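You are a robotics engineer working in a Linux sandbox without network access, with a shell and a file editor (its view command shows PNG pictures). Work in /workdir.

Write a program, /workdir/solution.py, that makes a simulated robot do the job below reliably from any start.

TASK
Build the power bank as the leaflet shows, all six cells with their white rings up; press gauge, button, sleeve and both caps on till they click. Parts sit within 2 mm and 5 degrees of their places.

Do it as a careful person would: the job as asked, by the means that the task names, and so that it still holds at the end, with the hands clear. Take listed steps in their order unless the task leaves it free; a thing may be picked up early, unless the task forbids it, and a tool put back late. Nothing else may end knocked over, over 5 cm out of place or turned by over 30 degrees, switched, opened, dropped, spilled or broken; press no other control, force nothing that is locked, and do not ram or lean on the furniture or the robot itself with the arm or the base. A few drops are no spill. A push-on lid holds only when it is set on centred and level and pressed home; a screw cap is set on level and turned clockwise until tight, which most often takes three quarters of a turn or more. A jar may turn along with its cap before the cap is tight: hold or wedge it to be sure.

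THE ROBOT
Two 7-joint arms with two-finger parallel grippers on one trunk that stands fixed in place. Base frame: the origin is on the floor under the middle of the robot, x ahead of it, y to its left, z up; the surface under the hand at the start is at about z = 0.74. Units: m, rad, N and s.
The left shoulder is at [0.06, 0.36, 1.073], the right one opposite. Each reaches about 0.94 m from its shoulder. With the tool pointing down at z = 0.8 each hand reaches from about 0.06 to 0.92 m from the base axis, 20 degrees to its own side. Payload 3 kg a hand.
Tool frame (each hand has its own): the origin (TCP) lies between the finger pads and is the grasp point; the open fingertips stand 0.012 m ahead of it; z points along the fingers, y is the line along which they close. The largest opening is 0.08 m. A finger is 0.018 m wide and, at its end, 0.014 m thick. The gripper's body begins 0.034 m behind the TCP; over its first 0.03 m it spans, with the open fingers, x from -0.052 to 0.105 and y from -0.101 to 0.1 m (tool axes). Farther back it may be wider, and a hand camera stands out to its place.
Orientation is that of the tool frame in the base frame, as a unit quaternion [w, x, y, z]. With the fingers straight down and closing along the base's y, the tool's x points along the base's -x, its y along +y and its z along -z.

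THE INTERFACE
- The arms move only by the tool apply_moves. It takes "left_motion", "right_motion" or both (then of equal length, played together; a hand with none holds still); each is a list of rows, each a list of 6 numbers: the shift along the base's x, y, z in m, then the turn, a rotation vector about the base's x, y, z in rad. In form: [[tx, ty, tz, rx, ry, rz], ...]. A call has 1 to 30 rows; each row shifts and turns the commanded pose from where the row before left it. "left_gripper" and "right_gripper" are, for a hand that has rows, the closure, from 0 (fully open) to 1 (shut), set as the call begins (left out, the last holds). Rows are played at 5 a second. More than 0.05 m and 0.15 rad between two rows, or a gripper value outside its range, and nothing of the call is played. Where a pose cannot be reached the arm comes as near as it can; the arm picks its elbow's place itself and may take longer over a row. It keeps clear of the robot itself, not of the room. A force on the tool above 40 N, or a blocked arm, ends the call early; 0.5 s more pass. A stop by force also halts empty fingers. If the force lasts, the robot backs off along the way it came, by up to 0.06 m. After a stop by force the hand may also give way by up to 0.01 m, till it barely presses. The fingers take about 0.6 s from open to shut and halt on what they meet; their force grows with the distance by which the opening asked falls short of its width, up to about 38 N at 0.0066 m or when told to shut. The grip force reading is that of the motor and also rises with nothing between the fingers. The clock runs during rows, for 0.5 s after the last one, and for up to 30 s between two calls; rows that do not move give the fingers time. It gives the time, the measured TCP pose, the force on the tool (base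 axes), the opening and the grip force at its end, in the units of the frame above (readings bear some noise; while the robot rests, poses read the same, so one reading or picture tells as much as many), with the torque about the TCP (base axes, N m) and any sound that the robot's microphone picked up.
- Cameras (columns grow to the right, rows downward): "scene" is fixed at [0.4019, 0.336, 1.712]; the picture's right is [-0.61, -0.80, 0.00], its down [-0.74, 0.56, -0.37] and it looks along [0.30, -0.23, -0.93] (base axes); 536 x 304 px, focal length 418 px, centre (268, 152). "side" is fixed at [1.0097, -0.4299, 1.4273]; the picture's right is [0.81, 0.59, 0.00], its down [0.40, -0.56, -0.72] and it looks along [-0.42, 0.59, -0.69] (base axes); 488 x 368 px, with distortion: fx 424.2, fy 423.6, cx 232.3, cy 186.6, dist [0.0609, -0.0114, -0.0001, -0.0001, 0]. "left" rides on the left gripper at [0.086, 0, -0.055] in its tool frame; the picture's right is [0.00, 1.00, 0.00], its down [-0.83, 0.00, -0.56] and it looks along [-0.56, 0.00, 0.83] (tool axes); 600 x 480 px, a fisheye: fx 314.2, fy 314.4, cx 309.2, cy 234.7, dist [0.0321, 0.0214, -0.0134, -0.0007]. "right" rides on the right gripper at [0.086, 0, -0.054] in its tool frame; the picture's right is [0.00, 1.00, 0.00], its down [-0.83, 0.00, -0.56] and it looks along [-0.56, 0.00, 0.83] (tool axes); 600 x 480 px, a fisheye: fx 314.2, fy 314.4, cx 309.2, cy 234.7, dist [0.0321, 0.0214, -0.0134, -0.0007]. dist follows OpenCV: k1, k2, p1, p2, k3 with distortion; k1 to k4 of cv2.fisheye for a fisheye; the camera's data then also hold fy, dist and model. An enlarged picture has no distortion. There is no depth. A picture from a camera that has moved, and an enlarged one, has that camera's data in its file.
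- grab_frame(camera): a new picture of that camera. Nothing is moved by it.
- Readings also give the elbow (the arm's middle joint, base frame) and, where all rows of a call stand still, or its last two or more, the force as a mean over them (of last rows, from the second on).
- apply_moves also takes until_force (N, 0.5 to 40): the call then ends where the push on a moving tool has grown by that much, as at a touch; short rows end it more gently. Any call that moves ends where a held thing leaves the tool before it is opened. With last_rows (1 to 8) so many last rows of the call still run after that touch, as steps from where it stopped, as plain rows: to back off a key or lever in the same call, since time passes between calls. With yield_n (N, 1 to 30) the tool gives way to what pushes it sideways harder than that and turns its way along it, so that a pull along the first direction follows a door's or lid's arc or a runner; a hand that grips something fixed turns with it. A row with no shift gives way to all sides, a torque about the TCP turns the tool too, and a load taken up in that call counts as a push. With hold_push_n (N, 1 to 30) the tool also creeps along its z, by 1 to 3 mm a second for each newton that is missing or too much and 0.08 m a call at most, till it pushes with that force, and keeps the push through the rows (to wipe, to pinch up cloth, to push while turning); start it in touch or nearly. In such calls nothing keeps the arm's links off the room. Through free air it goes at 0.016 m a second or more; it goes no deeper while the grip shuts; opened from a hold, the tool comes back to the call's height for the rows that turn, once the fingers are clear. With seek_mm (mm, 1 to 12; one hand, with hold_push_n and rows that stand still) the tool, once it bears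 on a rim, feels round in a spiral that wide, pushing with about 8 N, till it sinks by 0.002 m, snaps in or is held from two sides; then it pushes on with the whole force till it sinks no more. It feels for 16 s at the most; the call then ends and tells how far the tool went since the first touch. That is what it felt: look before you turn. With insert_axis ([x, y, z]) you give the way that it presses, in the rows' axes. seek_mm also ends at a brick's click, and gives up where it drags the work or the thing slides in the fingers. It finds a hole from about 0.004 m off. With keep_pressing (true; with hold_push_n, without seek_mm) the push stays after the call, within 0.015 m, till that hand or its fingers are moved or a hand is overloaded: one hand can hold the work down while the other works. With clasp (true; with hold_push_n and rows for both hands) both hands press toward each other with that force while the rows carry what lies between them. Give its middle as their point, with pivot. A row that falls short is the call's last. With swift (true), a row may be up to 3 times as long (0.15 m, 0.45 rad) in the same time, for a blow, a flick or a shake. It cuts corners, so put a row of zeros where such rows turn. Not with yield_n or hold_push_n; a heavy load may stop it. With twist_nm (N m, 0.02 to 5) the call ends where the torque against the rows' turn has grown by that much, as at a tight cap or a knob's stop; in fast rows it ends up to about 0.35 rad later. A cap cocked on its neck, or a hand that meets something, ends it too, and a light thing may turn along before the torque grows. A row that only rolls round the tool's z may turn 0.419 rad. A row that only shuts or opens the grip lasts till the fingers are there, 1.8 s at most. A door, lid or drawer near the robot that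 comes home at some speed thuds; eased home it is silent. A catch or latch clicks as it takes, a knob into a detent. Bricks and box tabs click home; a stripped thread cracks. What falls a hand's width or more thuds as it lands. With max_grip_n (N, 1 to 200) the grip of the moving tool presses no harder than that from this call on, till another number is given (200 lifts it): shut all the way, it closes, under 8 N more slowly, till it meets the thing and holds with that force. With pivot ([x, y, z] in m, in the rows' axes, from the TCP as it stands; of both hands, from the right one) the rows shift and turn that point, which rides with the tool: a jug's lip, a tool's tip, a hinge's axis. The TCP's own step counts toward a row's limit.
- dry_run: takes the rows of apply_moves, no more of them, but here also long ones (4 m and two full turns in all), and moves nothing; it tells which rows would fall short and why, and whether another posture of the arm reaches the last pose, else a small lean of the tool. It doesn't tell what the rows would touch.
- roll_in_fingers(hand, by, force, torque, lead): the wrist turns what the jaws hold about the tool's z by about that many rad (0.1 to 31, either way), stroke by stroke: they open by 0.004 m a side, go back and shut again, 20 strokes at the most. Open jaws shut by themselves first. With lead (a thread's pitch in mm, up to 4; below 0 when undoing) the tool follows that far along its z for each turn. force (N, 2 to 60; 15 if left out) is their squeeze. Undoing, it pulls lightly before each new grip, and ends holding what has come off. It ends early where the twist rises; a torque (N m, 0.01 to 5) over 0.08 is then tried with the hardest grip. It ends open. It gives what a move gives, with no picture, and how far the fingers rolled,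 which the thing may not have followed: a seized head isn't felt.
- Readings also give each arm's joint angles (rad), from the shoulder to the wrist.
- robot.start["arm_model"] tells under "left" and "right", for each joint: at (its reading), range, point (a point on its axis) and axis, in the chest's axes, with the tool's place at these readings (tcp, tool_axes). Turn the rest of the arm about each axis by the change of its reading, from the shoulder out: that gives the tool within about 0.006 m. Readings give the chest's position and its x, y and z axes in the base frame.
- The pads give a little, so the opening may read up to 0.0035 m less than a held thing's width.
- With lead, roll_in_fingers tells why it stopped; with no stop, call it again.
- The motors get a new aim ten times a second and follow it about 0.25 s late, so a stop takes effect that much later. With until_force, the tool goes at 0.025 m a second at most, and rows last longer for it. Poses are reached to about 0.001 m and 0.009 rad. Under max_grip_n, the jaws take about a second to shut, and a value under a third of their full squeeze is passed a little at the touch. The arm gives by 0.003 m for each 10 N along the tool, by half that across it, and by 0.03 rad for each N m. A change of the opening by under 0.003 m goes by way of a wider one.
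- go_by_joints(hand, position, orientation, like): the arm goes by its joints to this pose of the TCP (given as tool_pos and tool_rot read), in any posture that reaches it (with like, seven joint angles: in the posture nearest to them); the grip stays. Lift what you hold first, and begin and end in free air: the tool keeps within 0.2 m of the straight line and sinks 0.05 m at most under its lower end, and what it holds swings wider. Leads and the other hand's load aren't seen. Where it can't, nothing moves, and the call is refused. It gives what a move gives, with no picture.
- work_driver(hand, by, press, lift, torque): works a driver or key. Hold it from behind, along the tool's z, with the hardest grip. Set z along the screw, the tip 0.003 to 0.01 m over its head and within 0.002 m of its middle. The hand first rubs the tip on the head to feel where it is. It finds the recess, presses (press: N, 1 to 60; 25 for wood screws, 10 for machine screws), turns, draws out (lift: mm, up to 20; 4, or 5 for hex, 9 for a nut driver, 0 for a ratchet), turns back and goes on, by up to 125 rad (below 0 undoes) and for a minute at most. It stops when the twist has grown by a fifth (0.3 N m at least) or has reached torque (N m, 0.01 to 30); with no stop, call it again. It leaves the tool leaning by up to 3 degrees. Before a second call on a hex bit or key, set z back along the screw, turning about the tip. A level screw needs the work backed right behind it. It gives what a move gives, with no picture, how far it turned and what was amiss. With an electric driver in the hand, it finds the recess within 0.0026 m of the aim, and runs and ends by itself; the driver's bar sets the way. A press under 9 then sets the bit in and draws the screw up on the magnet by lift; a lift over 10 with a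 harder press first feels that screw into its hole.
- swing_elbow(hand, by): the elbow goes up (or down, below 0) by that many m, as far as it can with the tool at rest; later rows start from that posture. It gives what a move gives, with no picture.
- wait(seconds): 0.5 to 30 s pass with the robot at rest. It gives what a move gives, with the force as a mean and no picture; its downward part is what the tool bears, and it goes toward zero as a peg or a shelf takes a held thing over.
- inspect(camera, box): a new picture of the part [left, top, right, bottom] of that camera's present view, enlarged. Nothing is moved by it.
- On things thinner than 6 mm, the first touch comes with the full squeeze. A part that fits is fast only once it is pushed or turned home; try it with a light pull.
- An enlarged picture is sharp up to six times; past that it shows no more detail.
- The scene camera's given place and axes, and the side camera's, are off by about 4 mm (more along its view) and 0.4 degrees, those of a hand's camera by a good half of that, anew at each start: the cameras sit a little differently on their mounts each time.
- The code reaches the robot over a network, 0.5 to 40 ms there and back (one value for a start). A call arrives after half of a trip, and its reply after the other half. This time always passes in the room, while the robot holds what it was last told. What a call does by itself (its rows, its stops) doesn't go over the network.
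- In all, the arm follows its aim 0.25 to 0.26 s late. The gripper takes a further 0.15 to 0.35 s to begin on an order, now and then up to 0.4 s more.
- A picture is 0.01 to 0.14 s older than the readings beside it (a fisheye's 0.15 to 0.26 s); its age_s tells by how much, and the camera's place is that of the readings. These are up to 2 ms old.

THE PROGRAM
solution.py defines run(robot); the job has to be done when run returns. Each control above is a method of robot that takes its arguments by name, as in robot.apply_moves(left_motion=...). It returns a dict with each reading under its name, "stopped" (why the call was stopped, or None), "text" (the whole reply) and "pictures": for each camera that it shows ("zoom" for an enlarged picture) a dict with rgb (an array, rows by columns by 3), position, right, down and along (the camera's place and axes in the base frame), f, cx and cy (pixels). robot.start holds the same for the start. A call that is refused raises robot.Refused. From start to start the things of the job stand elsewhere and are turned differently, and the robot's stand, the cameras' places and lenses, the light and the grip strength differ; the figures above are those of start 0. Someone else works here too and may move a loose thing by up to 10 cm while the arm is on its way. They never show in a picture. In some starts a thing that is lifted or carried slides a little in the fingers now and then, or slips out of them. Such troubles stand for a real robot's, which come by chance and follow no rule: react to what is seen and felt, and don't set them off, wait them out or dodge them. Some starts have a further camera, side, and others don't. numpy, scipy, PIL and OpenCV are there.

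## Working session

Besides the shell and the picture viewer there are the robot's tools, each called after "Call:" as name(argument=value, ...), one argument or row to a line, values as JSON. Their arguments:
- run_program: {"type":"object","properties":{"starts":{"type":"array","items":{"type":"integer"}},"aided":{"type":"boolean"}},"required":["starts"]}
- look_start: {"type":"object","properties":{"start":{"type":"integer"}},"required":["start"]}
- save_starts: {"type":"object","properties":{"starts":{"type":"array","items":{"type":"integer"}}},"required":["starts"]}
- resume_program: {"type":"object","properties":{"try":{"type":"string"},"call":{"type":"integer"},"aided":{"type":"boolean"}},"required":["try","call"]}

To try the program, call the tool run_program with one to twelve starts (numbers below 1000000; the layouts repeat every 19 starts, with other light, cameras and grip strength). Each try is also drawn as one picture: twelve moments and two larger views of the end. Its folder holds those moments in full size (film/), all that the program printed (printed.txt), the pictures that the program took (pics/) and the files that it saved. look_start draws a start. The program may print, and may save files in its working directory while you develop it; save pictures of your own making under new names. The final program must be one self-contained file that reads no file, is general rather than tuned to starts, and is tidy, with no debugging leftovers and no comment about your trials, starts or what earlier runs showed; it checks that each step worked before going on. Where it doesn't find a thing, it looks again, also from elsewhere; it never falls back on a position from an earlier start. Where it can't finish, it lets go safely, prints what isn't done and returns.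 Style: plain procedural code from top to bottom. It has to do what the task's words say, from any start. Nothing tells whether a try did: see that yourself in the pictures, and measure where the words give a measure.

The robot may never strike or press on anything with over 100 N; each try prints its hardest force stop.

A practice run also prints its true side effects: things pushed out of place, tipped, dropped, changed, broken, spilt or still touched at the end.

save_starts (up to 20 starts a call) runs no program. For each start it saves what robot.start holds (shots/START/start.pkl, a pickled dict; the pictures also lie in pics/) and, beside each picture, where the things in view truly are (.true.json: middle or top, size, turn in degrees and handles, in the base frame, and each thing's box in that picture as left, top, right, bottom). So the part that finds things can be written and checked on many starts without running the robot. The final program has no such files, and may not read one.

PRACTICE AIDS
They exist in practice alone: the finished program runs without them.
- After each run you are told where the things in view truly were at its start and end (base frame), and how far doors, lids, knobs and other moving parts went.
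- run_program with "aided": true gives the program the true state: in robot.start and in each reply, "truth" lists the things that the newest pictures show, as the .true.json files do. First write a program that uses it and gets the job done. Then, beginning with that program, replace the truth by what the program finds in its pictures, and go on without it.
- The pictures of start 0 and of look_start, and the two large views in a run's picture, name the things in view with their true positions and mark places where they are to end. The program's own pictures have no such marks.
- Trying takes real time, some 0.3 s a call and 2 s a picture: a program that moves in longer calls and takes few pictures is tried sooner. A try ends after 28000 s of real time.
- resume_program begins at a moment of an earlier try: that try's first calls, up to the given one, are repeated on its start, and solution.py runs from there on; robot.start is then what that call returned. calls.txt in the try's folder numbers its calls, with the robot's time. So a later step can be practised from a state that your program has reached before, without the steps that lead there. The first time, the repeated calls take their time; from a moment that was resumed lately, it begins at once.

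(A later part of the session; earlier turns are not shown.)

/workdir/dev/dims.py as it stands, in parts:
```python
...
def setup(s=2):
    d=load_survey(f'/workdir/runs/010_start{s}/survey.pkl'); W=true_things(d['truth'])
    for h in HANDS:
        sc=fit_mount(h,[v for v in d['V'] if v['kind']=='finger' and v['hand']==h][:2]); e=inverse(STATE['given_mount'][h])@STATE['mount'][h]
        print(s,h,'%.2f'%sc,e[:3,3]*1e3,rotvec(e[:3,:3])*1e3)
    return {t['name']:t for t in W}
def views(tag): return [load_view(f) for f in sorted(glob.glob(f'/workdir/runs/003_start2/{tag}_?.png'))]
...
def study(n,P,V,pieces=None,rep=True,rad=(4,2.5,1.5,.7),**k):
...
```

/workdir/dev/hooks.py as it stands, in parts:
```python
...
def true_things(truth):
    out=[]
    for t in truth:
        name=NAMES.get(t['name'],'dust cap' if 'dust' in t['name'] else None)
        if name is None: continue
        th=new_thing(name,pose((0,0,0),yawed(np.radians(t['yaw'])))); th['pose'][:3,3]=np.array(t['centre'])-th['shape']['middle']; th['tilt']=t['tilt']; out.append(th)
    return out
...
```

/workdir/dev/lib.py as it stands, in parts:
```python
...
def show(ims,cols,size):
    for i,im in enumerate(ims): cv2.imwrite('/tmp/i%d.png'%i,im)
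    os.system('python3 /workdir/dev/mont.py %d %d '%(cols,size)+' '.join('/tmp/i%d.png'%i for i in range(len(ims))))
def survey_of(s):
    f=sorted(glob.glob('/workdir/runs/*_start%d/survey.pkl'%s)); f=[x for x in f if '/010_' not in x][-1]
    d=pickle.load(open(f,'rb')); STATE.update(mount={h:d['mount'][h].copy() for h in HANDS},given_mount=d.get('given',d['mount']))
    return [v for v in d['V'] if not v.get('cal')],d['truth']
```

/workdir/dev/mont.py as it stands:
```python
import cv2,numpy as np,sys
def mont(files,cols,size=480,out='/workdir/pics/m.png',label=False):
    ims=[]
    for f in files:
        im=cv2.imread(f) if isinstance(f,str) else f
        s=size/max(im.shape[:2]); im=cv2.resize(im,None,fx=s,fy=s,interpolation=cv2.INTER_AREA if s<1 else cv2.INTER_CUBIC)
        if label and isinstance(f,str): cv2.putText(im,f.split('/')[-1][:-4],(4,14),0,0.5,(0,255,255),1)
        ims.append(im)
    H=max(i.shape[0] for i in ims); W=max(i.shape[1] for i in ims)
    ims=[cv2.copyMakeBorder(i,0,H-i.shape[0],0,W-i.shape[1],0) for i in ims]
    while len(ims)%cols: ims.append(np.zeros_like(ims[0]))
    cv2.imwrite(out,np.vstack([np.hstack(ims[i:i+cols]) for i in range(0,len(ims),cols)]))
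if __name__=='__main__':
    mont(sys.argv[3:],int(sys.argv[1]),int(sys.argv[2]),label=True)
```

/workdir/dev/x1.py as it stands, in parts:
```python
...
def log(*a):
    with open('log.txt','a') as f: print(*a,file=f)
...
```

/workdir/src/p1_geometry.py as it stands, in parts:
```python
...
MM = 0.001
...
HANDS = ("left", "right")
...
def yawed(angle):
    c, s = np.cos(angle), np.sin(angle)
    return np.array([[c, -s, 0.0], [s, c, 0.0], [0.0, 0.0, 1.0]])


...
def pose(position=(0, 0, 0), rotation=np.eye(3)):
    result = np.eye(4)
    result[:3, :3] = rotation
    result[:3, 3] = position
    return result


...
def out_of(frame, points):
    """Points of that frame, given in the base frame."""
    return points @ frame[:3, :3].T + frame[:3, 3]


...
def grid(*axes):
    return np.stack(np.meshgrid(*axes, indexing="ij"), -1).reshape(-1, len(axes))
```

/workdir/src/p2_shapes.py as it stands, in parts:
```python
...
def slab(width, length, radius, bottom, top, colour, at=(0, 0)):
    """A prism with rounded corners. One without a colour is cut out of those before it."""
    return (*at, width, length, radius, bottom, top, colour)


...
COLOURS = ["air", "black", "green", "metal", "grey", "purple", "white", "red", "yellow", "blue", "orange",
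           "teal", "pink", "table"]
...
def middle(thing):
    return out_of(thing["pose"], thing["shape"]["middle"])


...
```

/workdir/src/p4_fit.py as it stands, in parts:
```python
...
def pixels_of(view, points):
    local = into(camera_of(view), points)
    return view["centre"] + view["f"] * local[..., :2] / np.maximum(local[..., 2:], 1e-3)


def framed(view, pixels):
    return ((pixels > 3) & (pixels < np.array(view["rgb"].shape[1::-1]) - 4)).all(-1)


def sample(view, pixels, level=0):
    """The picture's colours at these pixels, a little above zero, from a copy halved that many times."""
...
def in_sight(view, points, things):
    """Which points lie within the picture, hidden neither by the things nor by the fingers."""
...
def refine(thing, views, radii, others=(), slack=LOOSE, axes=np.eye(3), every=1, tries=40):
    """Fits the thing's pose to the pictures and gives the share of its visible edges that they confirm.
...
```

```bash
cd /workdir; for s in 3 12 18; do echo "## $s"; grep -v "^before\|^settle\|^cal\|^gripped" runs/017_start$s/log.txt | sed 's/stop stopped in row[^|]*|/STOP/; s/"stopped in row[^"]*"//; s/^ramp ([^F]*F/ramp F/; s/ T \[.*gap/ gap/; s/stop None | \[\]//' | awk '/^   rel/{printf "%s\n",substr($0,1,30);next} /^ramp/{printf "%s",$0;next} {print}' | cut -c1-210; grep -i -n "click\|sound\|heard" runs/017_start$s/raw.txt | cut -c1-200; done
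```

```text
## 3
pick sleeve 0.84 0.53 0.76 (612.72 128.14 740.00) yaw 176.21 tilt 0.12 | (612.79 128.15 740.44) yaw 176.17 tilt 0.08 | (613.25 128.15 740.48) yaw 176.29 tilt 0.13
held 0.77 [ 0.18  0.   77.76] [ 0.07 -0.02 77.85] [-0.75 -1.98 -2.27]
aim foot 0.52 0.49 (797.22 148.89 740.10) yaw -99.61 tilt 0.02 | (797.14 149.04 740.33) yaw -99.52 tilt 0.07 held 0.76 [ 0.03  0.25 -0.  ]
  peck 0 [0. 0.] [ 0.29  0.44 -2.98] [-0.14  3.63  1.9 ] [ 0.   0.1 -0.7] [-0.02  0.   -0.03] free 28.5 
PECKS 1
ramp F [-1.1 -0.3 -1.1] gap 0.0524 22.0 t 29.8    rel [ 0.09  0.64 -4.48] [-0
ramp F [-0.6 -0.3  1.8] gap 0.0524 21.7 t 31.2    rel [ 0.19  0.54 -4.98] [-0
ramp F [0.  0.3 3.2] gap 0.0524 22.4 t 32.5 stop None | ['heard: snap']   rel [-0.01  0.24 -5.78] [ 1
ramp F [-2.9  0.2  7.2] gap 0.0524 21.9 t 33.8    rel [ 0.39  0.04 -5.88] [3.
ramp F [-2.  -0.6 10.8] gap 0.0524 21.9 t 35.1    rel [ 0.79  0.04 -5.98] [ 1
ramp F [-1.8  0.4 13.3] gap 0.0524 22.1 t 36.4    rel [ 1.29 -0.26 -6.18] [ 1
ramp F [-1.1 -0.6 15.2] gap 0.0524 21.9 t 37.8    rel [ 1.39 -0.26 -6.28] [-0
ramp F [-2.7  0.  16.3] gap 0.0524 21.9 t 39.1    rel [ 1.99 -0.46 -7.28] [-0
ramp F [-3.1  0.1 18.3] gap 0.0524 21.8 t 40.4    rel [ 2.59 -0.46 -9.08] [ 0
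ramp F [-0.6 -0.1 19.8] gap 0.0524 22.1 t 41.7    rel [ 2.69 -0.36 -9.08] [-1
ramp F [-2.1 -0.2 22.5] gap 0.0524 22.7 t 43.0    rel [ 2.89 -0.36 -9.18] [ 0
ramp F [-2.8  0.8 26. ] gap 0.0524 22.2 t 44.4    rel [ 3.19 -0.66 -9.38] [  
335:===== apply_moves {} ['stopped', 'text', 'time', 'left_tool_pos', 'left_tool_rot', 'left_contact_force', 'left_mean force', 'left_torque', 'left_finger_gap', 'left_finger_force', 'left_joint angle
358:heard: snap
## 12
0.6563735786445909 (713.31 83.50 746.20) yaw 157.55 tilt 0.62
pick dust cap 0.84 0.52 0.52 (713.53 83.05 746.16) yaw 157.32 tilt 0.60 | (713.77 82.96 745.23) yaw 157.11 tilt 0.24 | (713.95 82.84 745.10) yaw 157.04 tilt 0.41
held 0.22 [-0.68  0.   22.47] [-2.66  0.28 21.96] [-14.13   4.24   0.7 ]
aim blue 0.80 0.63 (702.60 -41.18 745.35) yaw 139.05 tilt 0.11 | (702.20 -40.66 745.17) yaw 139.02 tilt 0.10 held 0.23 [-1.   -0.27 -0.42]
  peck 0 [0. 0.] [-0.68  0.98  1.13] [ 4.88 -1.51 -1.94] [ 0.3 -0.5  0.2] [-0.02  0.    0.02] stop 44.3 
  peck 1 [0. 0.] [-0.68 -0.82  0.03] [ 4.88 -1.51 -1.94] [-0.3  1.1  0.8] [-0.02 -0.04  0.  ] stop 47.1 
  peck 2 [0.1 0. ] [-0.38 -0.22 -3.37] [ 4.88 -1.51 -1.94] [ 0.2  0.1 -0.3] [-0.01 -0.02  0.04] free 50.2 
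PECKS 3
ramp F [-0.9  1.5  3.4] gap 0.0029 32.2 t 51.6    rel [-0.28 -1.42 -3.67] [ 4
ramp F [-1.9  0.2  6.6] gap 0.0029 33.1 t 52.9    rel [-0.18 -1.32 -3.77] [ 1
ramp F [-1.5  0.   7.7] gap 0.0029 33.2 t 54.2    rel [ 0.12 -1.32 -3.87] [ 1
ramp F [-2.1  0.8 10.7] gap 0.0029 33.2 t 55.5 stop None | ['heard: snap']   rel [ 0.22 -0.92 -5.17] [ 1
ramp F [-3.8  2.9 13.3] gap 0.0029 33.0 t 56.9    rel [ 0.72 -1.42 -5.17] [ 2
ramp F [-0.7  1.  15.1] gap 0.0029 33.6 t 58.2    rel [ 1.62 -1.82 -4.97] [-3
ramp F [-3.2  0.9 18.6] gap 0.0029 33.0 t 59.5    rel [ 1.82 -2.02 -4.97] [-1
ramp F [-2.1  2.5 21.4] gap 0.0029 33.3 t 60.9    rel [ 2.12 -2.32 -5.07] [-4
ramp F [-4.3  2.7 25.4] gap 0.0029 33.1 t 62.2    rel [ 2.12 -2.72 -5.17] [-4
ramp F [-2.6  4.2 28.6] gap 0.0029 32.9 t 63.5    rel [ 2.52 -3.12 -5.27] [-5
ramp F [-4.8  4.2 31.4] gap 0.0029 32.8 t 64.9    rel [ 3.02 -3.62 -5.37] [-6
ramp F [-6.6  3.9 34.3] gap 0.0029 32.9 t 66.2    rel [ 3.42 -3.82 -5.47] [-6
708:===== apply_moves {} ['stopped', 'text', 'time', 'left_tool_pos', 'left_tool_rot', 'left_contact_force', 'left_mean force', 'left_torque', 'left_finger_gap', 'left_finger_force', 'left_joint angle
731:heard: snap
## 18
pick gauge 0.98 0.63 0.77 (555.44 16.47 739.96) yaw -174.83 tilt 0.04 | (555.44 16.51 739.94) yaw -174.86 tilt 0.17 | (555.72 16.05 739.56) yaw -174.82 tilt 0.08
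held 0.69 [-0.19  0.   15.16] [-0.76  0.02 14.09] [ -0.66 -11.38 -16.6 ]
aim blue 0.80 0.63 (625.14 -93.10 744.37) yaw 136.45 tilt 0.19 | (625.21 -92.92 744.97) yaw 136.45 tilt 0.23 held 0.70 [ 0.01 -0.01 -0.05]
  peck 0 [0. 0.] [ 1.2  -0.64 -1.12] [ 1.27 -4.78  0.83] [0.6 1.3 2.6] [ 0.07 -0.04  0.02] free 30.9 
PECKS 1
ramp F [ 0.7 -0.4  3.6] gap 0.0251 36.3 t 32.2    rel [ 0.7  -0.64 -1.12] [-0
ramp F [ 0.  -1.6  6.6] gap 0.0251 35.8 t 33.5    rel [ 0.7  -0.44 -1.02] [-0
ramp F [-2.8  2.1 12.1] gap 0.0251 36.5 t 34.9    rel [ 0.9  -0.54 -1.02] [-0
ramp F [-4.8  3.  15.1] gap 0.0251 36.1 t 36.2    rel [ 1.1  -0.74 -1.02] [-0
ramp F [-5.3  6.4 18.7] gap 0.0251 36.3 t 37.5    rel [ 1.4  -1.24 -1.22] [-0
ramp F [-5.2  7.5 21.9] gap 0.0251 36.2 t 38.8    rel [ 1.7  -1.74 -1.22] [ 0
ramp F [-5.4  3.8 23.7] gap 0.0251 35.7 t 40.1    rel [ 2.   -1.94 -1.42] [-2
ramp F [-3.7  4.3 26.5] gap 0.0251 36.4 t 41.5    rel [ 2.2  -2.24 -1.52] [ -
ramp F [-3.8  5.5 29.4] gap 0.0251 35.4 t 42.8    rel [ 2.5  -2.54 -1.82] [-5
ramp F [-6.9  6.8 32.5] gap 0.0251 36.6 t 44.1    rel [ 2.8  -2.84 -2.12] [ -
308:===== apply_moves {'until_force': 4} ['stopped', 'text', 'time', 'left_tool_pos', 'left_tool_rot', 'left_contact_force', 'left_mean force', 'left_torque', 'left_finger_gap', 'left_finger_force', '
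331:heard: snap
```

```bash
cd /workdir && sed -n '308,333p' runs/017_start18/raw.txt | cut -c1-260 | grep -v "^right\|^chest"; tail -52 runs/017_start18/raw.txt | grep "=====\|left_tool_pos:\|left_contact\|stop\|short" | cut -c1-120; cat runs/016_start18/calls.txt | tail -5;  python3 dev/mont.py 3 500 runs/017_start12/*_{held,hover,in}.png
```

```text
===== apply_moves {'until_force': 4} ['stopped', 'text', 'time', 'left_tool_pos', 'left_tool_rot', 'left_contact_force', 'left_mean force', 'left_torque', 'left_finger_gap', 'left_finger_force', 'left_joint angles', 'left_elbow', 'right_tool_pos', 'right_tool_
 time: 30.9
left_tool_pos: [0.626, -0.094, 0.7615]
left_tool_rot: [-0.003, -0.388, 0.922, -0.003]
left_contact_force: [0.6, 1.3, 2.6]
left_mean force: [-0.58, 1.16, 1.66]
left_torque: [0.07, -0.04, 0.02]
left_finger_gap: 0.0251
left_finger_force: 36.7
left_joint angles: [0.719, 0.976, -0.058, 1.382, 0.079, 0.784, 1.428]
left_elbow: [0.2967, 0.1647, 1.1827]
left joints allow a turn about the tool's z of: [5.585, -0.873]
heard: snap
===== apply_moves {} ['stopped', 'text', 'time', 'left_tool_pos', 'left_tool_rot', 'left_contact_force', 'left_mean force', 'left_torque', 'left_finger_gap', 'left_finger_force', 'left_joint angles', 'left_elbow', 'right_tool_pos', 'right_tool_rot', 'right_con
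 time: 32.2
===== inspect {'camera': 'left', 'box': [227, 238, 433, 409]} ['stopped', 'text', '2.54 times; it has an f, cx and cy of
===== apply_moves {'left_gripper': 0.575} ['stopped', 'text', 'time', 'left_tool_pos', 'left_tool_rot', 'left_contact_fo
left_tool_pos: [0.6282, -0.0964, 0.7608]
left_contact_force: [1.2, -0.1, 0.3]
===== apply_moves {} ['stopped', 'text', 'time', 'left_tool_pos', 'left_tool_rot', 'left_contact_force', 'left_torque', 
left_tool_pos: [0.6268, -0.0937, 0.7926]
left_contact_force: [-0.4, -0.1, -0.6]
12 12.0 s inspect
13 14.8 s apply_moves
14 14.8 s inspect
15 14.8 s inspect
16 18.2 s apply_moves
```

View /workdir/pics/m.png

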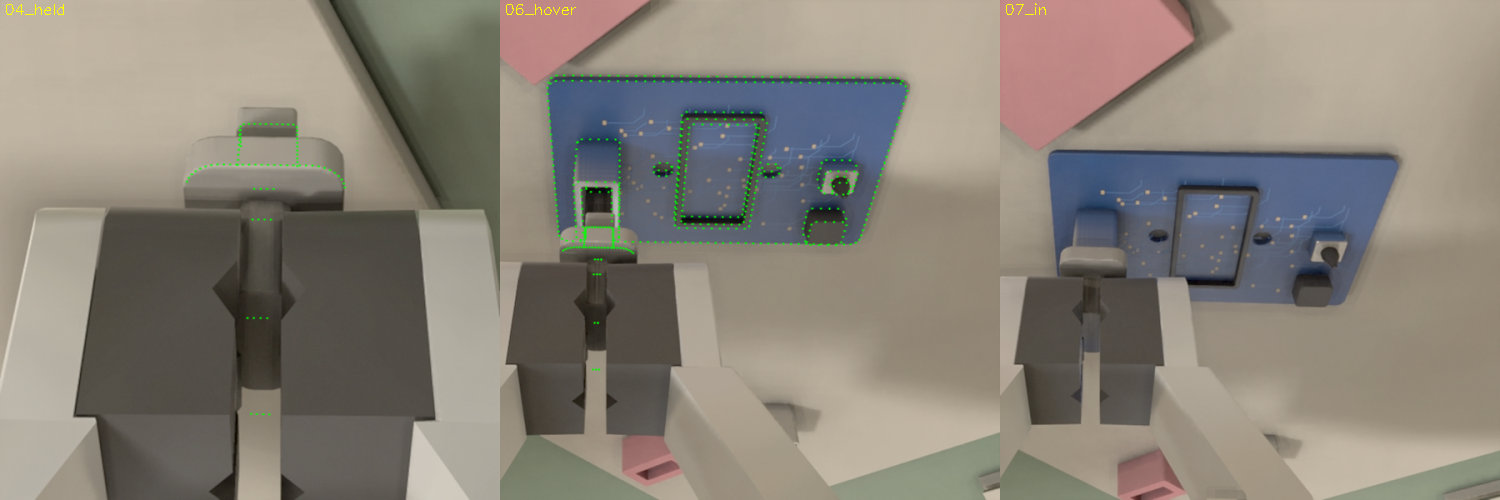

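View /workdir/runs/016_start18/film.png

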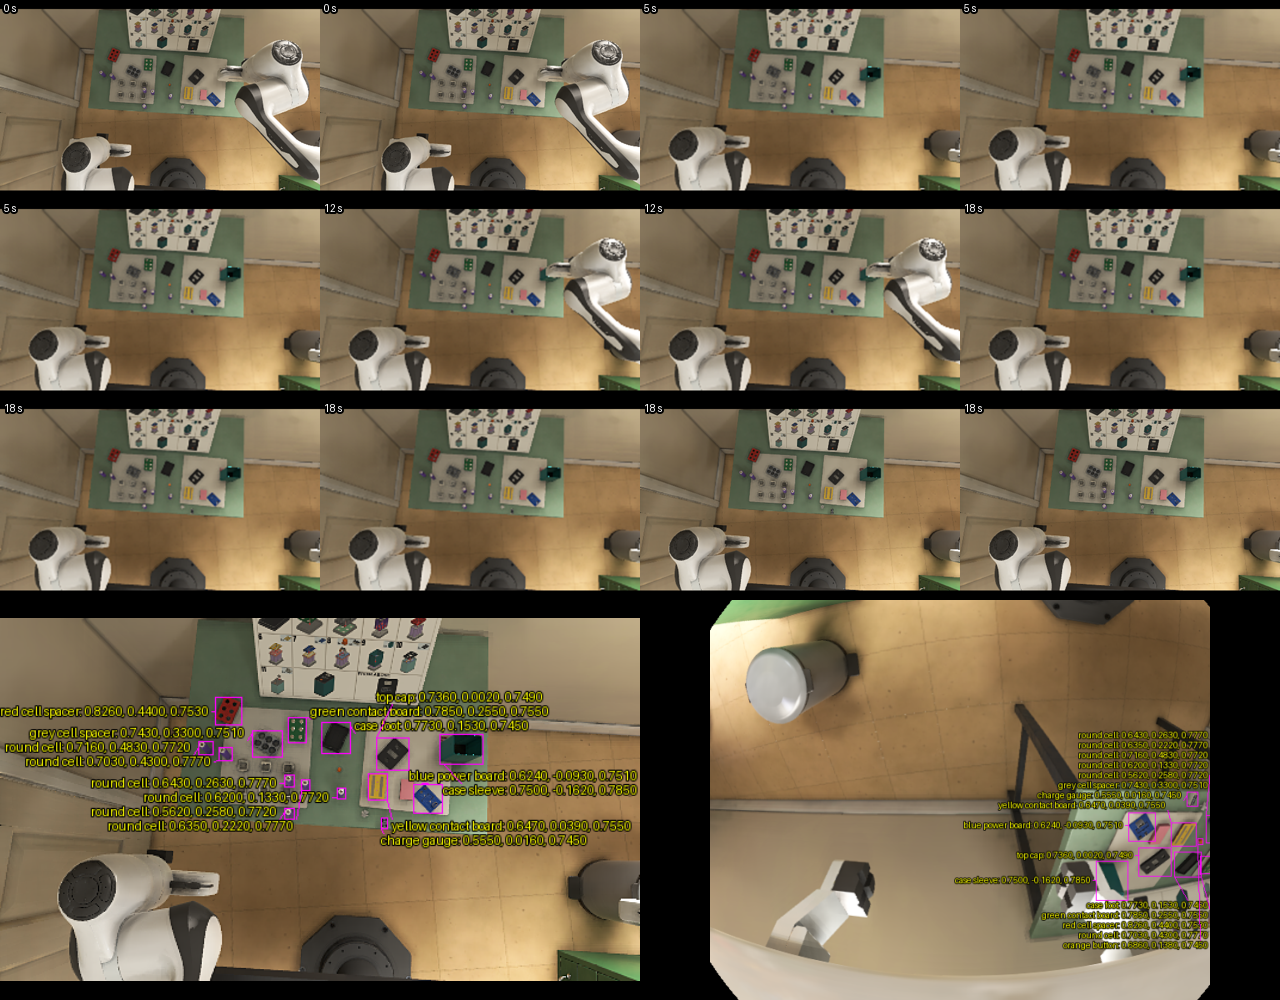

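```bash
cd /workdir; cat > dev/c1.py <<'EOF'
exec(open('/workdir/dev/lib.py').read())
def white_of(V):
    c=[]
    for v in V:
        px=pixels_of(v,grid(np.arange(.58,.86,.005),np.arange(-.2,.55,.005),[.745])); c.append(sample(v,px[framed(v,px)]) if framed(v,px).any() else np.zeros((0,3)))
    c=np.log(np.vstack(c)); c=c[c.mean(1)>np.median(c.mean(1))-.3]; m=c[:,0]+c[:,2]-2*c[:,1]
    c=c[m>np.quantile(m,.8)]
    return np.median(c-c.mean(1,keepdims=True),0)
D={}
for s in range(18):
    V,T=survey_of(s); W=[t for t in true_things(T)]
    wb={h:white_of([v for v in V if v['hand']==h]) for h in HANDS}; print(s,wb['left'],wb['right'])
    for t in W:
        if t['tilt']>1: continue
        for v in V:
            if not framed(v,pixels_of(v,middle(t))): continue
            c=dict(t); sc=refine(c,[v],(4,2,1),W,slack=[2*MM,2*MM,.2*MM,.002,.002,.01],tries=20)
            if sc<.4: continue
            sh=t['shape']; P=out_of(c['pose'],sh['skin']+.3*MM*sh['normals']); ok=in_sight(v,P,[c]+[w for w in W if w is not t])
            if ok.sum()<5: continue
            col=np.log(sample(v,pixels_of(v,P[ok])))-wb[v['hand']]; lv=np.log(np.quantile(v['rgb'][::8,::8,1],.9)+10)
            for k in np.unique(sh['colours'][ok]):
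                for top in (0,1):
                    m=(sh['colours'][ok]==k)&((sh['normals'][ok,2]>.5)==top)
                    if m.sum()>3: D.setdefault((COLOURS[k],t['name'],top),[]).append(np.median(col[m],0)-lv)
    for v in V:
        px=pixels_of(v,grid(np.arange(.54,.57,.01),np.arange(-.2,.55,.02),[.74])); ok=framed(v,px)
        if ok.sum()>5: D.setdefault(('table','',1),[]).append(np.median(np.log(sample(v,px[ok]))-wb[v['hand']],0)-np.log(np.quantile(v['rgb'][::8,::8,1],.9)+10))
        for t in W:
            if t['name']=='yellow':
                px=pixels_of(v,middle(t)+grid([-.01,0,.01],[-.08,-.075,-.07],[-.001])); ok=framed(v,px)
                if ok.all(): D.setdefault(('pink','',1),[]).append(np.median(np.log(sample(v,px[ok]))-wb[v['hand']],0)-np.log(np.quantile(v['rgb'][::8,::8,1],.9)+10))
for k in sorted(D):
    c=np.array(D[k]); a=(c[:,0]-c[:,1])/2**.5; b=(c[:,0]+c[:,1]-2*c[:,2])/6**.5; hue=np.degrees(np.arctan2(b,a)); m=np.degrees(np.arctan2(np.median(b),np.median(a))); hue=m+(hue-m+180)%360-180
    print('%-28s'%str(k),len(c),'hue',np.quantile(hue,[.03,.5,.97]).round(),'sat',np.quantile(np.hypot(a,b),[.03,.5,.97]),'lum',np.quantile(c.mean(1),[.03,.5,.97]))
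EOF
time python3 dev/c1.py
```

```text
0 [ 0.09  0.02 -0.1 ] [ 0.17  0.01 -0.18]
1 [ 0.06  0.02 -0.09] [ 0.05  0.02 -0.08]
2 [ 0.15  0.01 -0.16] [ 0.11  0.02 -0.12]
3 [ 0.13  0.02 -0.14] [ 0.09  0.01 -0.1 ]
4 [ 0.12  0.01 -0.13] [ 0.14  0.01 -0.15]
5 [ 0.06  0.02 -0.08] [ 0.06  0.01 -0.07]
6 [ 0.09  0.02 -0.11] [ 0.14  0.03 -0.16]
7 [ 0.09  0.02 -0.11] [ 0.12  0.01 -0.13]
8 [ 0.08  0.02 -0.1 ] [ 0.07  0.01 -0.09]
9 [ 0.12  0.02 -0.14] [ 0.08  0.03 -0.12]
10 [ 0.1   0.03 -0.12] [ 0.07  0.03 -0.1 ]
11 [ 0.09  0.02 -0.1 ] [ 0.08  0.02 -0.1 ]
12 [ 0.12  0.02 -0.14] [ 0.13  0.03 -0.15]
13 [ 0.08  0.04 -0.12] [ 0.13  0.02 -0.15]
14 [ 0.07  0.01 -0.08] [ 0.01  0.01 -0.02]
15 [ 0.04  0.03 -0.08] [ 0.07  0.03 -0.09]
16 [ 0.1  0.  -0.1] [ 0.05  0.01 -0.06]
17 [ 0.12  0.   -0.12] [ 0.12  0.01 -0.13]
('black', 'blue', 0)         32 hue [-113. -110. -106.] sat [0.42 0.49 0.58] lum [-1.37 -1.17 -0.89]
('black', 'blue', 1)         31 hue [-112. -107. -104.] sat [0.12 0.21 0.29] lum [-1.35 -1.1  -0.81]
('black', 'foot', 0)         136 hue [-291. -126.  -87.] sat [0.01 0.05 0.09] lum [-2.06 -1.71 -1.46]
('black', 'foot', 1)         136 hue [-122. -105.   51.] sat [0.01 0.06 0.09] lum [-1.9  -1.43 -0.97]
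('black', 'gauge', 1)        71 hue [-290. -113.   33.] sat [0.01 0.06 0.12] lum [-1.24 -0.96 -0.58]
('black', 'top cap', 0)      78 hue [-237. -127.  -79.] sat [0.   0.04 0.14] lum [-1.76 -1.28 -0.89]
('black', 'top cap', 1)      78 hue [-113. -105.  -70.] sat [0.02 0.07 0.12] lum [-1.6  -1.28 -0.67]
('blue', 'blue', 0)          32 hue [-131. -112.  -98.] sat [0.08 0.22 0.33] lum [-1.12 -0.77 -0.51]
('blue', 'blue', 1)          32 hue [-116. -112. -109.] sat [0.54 0.65 0.81] lum [-1.18 -0.97 -0.66]
('green', 'green', 0)        121 hue [122. 172. 204.] sat [0.07 0.11 0.19] lum [-1.24 -0.87 -0.55]
('green', 'green', 1)        121 hue [164. 178. 181.] sat [0.33 0.46 0.5 ] lum [-1.27 -1.08 -0.78]
('grey', 'grey', 0)          77 hue [-285. -110.    3.] sat [0.01 0.06 0.1 ] lum [-1.51 -1.09 -0.83]
('grey', 'grey', 1)          77 hue [-118. -107.   67.] sat [0.01 0.06 0.09] lum [-0.69 -0.45 -0.24]
('metal', 'blue', 0)         32 hue [-113. -109. -101.] sat [0.21 0.39 0.57] lum [-1.73 -1.25 -0.88]
('metal', 'blue', 1)         26 hue [-146. -106.  -88.] sat [0.01 0.06 0.14] lum [-0.91 -0.49 -0.09]
('metal', 'cell', 1)         360 hue [ 63.  72. 248.] sat [0.02 0.09 0.22] lum [-0.65 -0.33  0.39]
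('metal', 'gauge', 1)        70 hue [-116. -114. -109.] sat [0.11 0.15 0.17] lum [-0.76 -0.43 -0.06]
('metal', 'green', 1)        121 hue [ 71.  79. 120.] sat [0.05 0.11 0.19] lum [-0.69 -0.45 -0.04]
('metal', 'yellow', 1)       54 hue [ 66.  80. 251.] sat [0.01 0.07 0.18] lum [-0.75 -0.11  0.23]
('orange', 'button', 0)      81 hue [-113.   60.   67.] sat [0.29 0.48 0.67] lum [-1.27 -0.88 -0.59]
('orange', 'button', 1)      81 hue [-113.   64.   71.] sat [0.48 0.9  1.17] lum [-1.32 -0.63 -0.35]
('pink', '', 1)              94 hue [-1. 10. 16.] sat [0.2  0.28 0.32] lum [-0.52 -0.2  -0.06]
('purple', 'cell', 0)        449 hue [-83. -70. -48.] sat [0.16 0.32 0.41] lum [-1.15 -0.82 -0.56]
('purple', 'cell', 1)        376 hue [-78. -70. -32.] sat [0.12 0.2  0.29] lum [-0.68 -0.34 -0.12]
('red', 'red', 0)            72 hue [29. 34. 40.] sat [0.49 0.69 0.87] lum [-1.61 -1.25 -1.03]
('red', 'red', 1)            72 hue [29. 33. 37.] sat [0.75 0.91 1.01] lum [-1.18 -0.89 -0.56]
('table', '', 1)             216 hue [ 77. 166. 187.] sat [0.07 0.11 0.18] lum [-0.67 -0.4  -0.22]
('teal', 'sleeve', 0)        66 hue [-164. -151. -143.] sat [0.13 0.51 0.82] lum [-1.88 -1.3  -0.74]
('teal', 'sleeve', 1)        32 hue [-153. -148. -143.] sat [0.45 0.69 0.85] lum [-1.3  -0.96 -0.37]
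('white', 'dust cap', 0)     2 hue [129. 136. 144.] sat [0.02 0.03 0.04] lum [-0.3  -0.28 -0.27]
('white', 'dust cap', 1)     2 hue [32. 51. 71.] sat [0.01 0.01 0.01] lum [-0.1  -0.07 -0.03]
('white', 'gauge', 0)        71 hue [-248. -149.  -37.] sat [0.01 0.04 0.08] lum [-0.97 -0.56 -0.1 ]
('yellow', 'yellow', 1)      54 hue [80. 82. 85.] sat [0.56 0.72 0.84] lum [-0.6  -0.39 -0.32]
real	1m26.459s
user	1m24.400s
sys	0m1.229s
```

```bash
cd /workdir; cat > dev/d5.py <<'EOF'
exec(open('/workdir/dev/dims.py').read())
T=setup(2); ims=[]
V=views('cell')
for x,y in [(.684,.328),(.62,.328),(.684,.268)]:
    ims+=study('pocket',pose([x,y,.745]),V,[slab(25,25,4,0,15,'white'),slab(18.6,18.6,1,0,15,None)],rng=1,zr=2.5,rad=(8,6,4,2.5,1.5,.7),rep=x>.65 and y>.3)[1:2]
ims+=study('holder',pose([.78,-.117,.745],yawed(np.pi/2)),views('holder'),[slab(19,12,1,0,10,'pink'),slab(12.8,5.4,0,0,10,None)],rng=1,zr=2.5,rad=(8,6,4,2.5,1.5,.7))[1:2]
ims+=study('pad',pose([.635,-.03,.745],yawed(np.pi/2)),views('pink'),[slab(33,54,1,0,9,'pink')],rng=1.5,zr=1.5,rad=(8,6,4,2.5,1.5,.7))[1:2]
show(ims,5,350)
for s in (2,8,14,17):
    V,_=survey_of(s); best=[]
    for x0 in np.arange(.86,.89,.002):
      for lean in np.arange(30,62,2):
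        g=grid(np.arange(.02,.1,.002),np.arange(.05,.33,.002)); P=np.c_[x0+g[:,0],g[:,1],.74+g[:,0]*np.tan(np.radians(lean))]
        C=[]
        for v in V:
            px=pixels_of(v,P); ok=framed(v,px)
            if ok.sum()>300: c=np.log(sample(v,px).mean(1)); c[~ok]=np.nan; C.append(c)
        sc=[np.corrcoef(a[m],b[m])[0,1] for i,a in enumerate(C) for b in C[:i] for m in [~np.isnan(a+b)] if m.sum()>600]
        best.append((np.mean(sc),x0,lean))
    print(s,max(best))
EOF
python3 dev/d5.py
```

```text
2 left 0.89 [-0.66  2.76  0.5 ] [-0.02  5.12 -0.15]
2 right 0.80 [-2.17 -2.05  1.57] [ 1.2  -2.7   3.79]
pocket left 0.19 (680.39 327.71 743.61) yaw -0.35 tilt 0.79 [0.33 0.17 0.29 0.21] [0.73 0.77 0.5  0.22]
   (25, 25, 4, 0, 15, 'white') 25.90 x 25.90 z -2.10 (q 0.17, n 277) | 24.90 x 24.90 z 14.80 (q 0.27, n 624)
   (18.6, 18.6, 1, 0, 15, None) 20.60 x 20.60 z 2.20 (q 0.28, n 216) | 19.40 x 19.40 z 14.60 (q 0.32, n 496)
pocket left 0.26 (618.21 327.99 744.13) yaw 0.10 tilt 1.16 [0.45 0.45 0.38 0.26] [0.47 1.1  0.22 1.25]
pocket left 0.28 (679.93 270.88 744.69) yaw 0.02 tilt 1.03 [0.43 0.29 0.4  0.22] [1.13 0.8  1.15 0.12]
holder right 0.43 (780.19 -118.62 744.68) yaw 87.98 tilt 0.95 [0.42 0.42 0.3  0.35] [1.43 0.19 0.69 1.04]
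   (19, 12, 1, 0, 10, 'pink') 19.10 x 11.00 z 1.40 (q 0.30, n 201) | 18.90 x 11.60 z 10.30 (q 0.32, n 408)
   (12.8, 5.4, 0, 0, 10, None) 13.50 x 6.50 z 1.40 (q 0.40, n 113) | 13.10 x 5.70 z 10.20 (q 0.51, n 584)
pad right 0.31 (635.81 -33.18 746.51) yaw 89.98 tilt 0.24 [0.44 0.36 0.31 0.36] [0.66 0.13 0.05 0.62]
   (33, 54, 1, 0, 9, 'pink') 31.20 x 51.60 z -1.50 (q 0.28, n 417) | 33.10 x 53.90 z 8.90 (q 0.26, n 1160)
2 (np.float64(0.8717018553260211), np.float64(0.87), np.int64(58))
8 (np.float64(0.9421273847558915), np.float64(0.864), np.int64(58))
14 (np.float64(0.9495287533288851), np.float64(0.864), np.int64(60))
17 (np.float64(0.8562142980490571), np.float64(0.866), np.int64(58))
```

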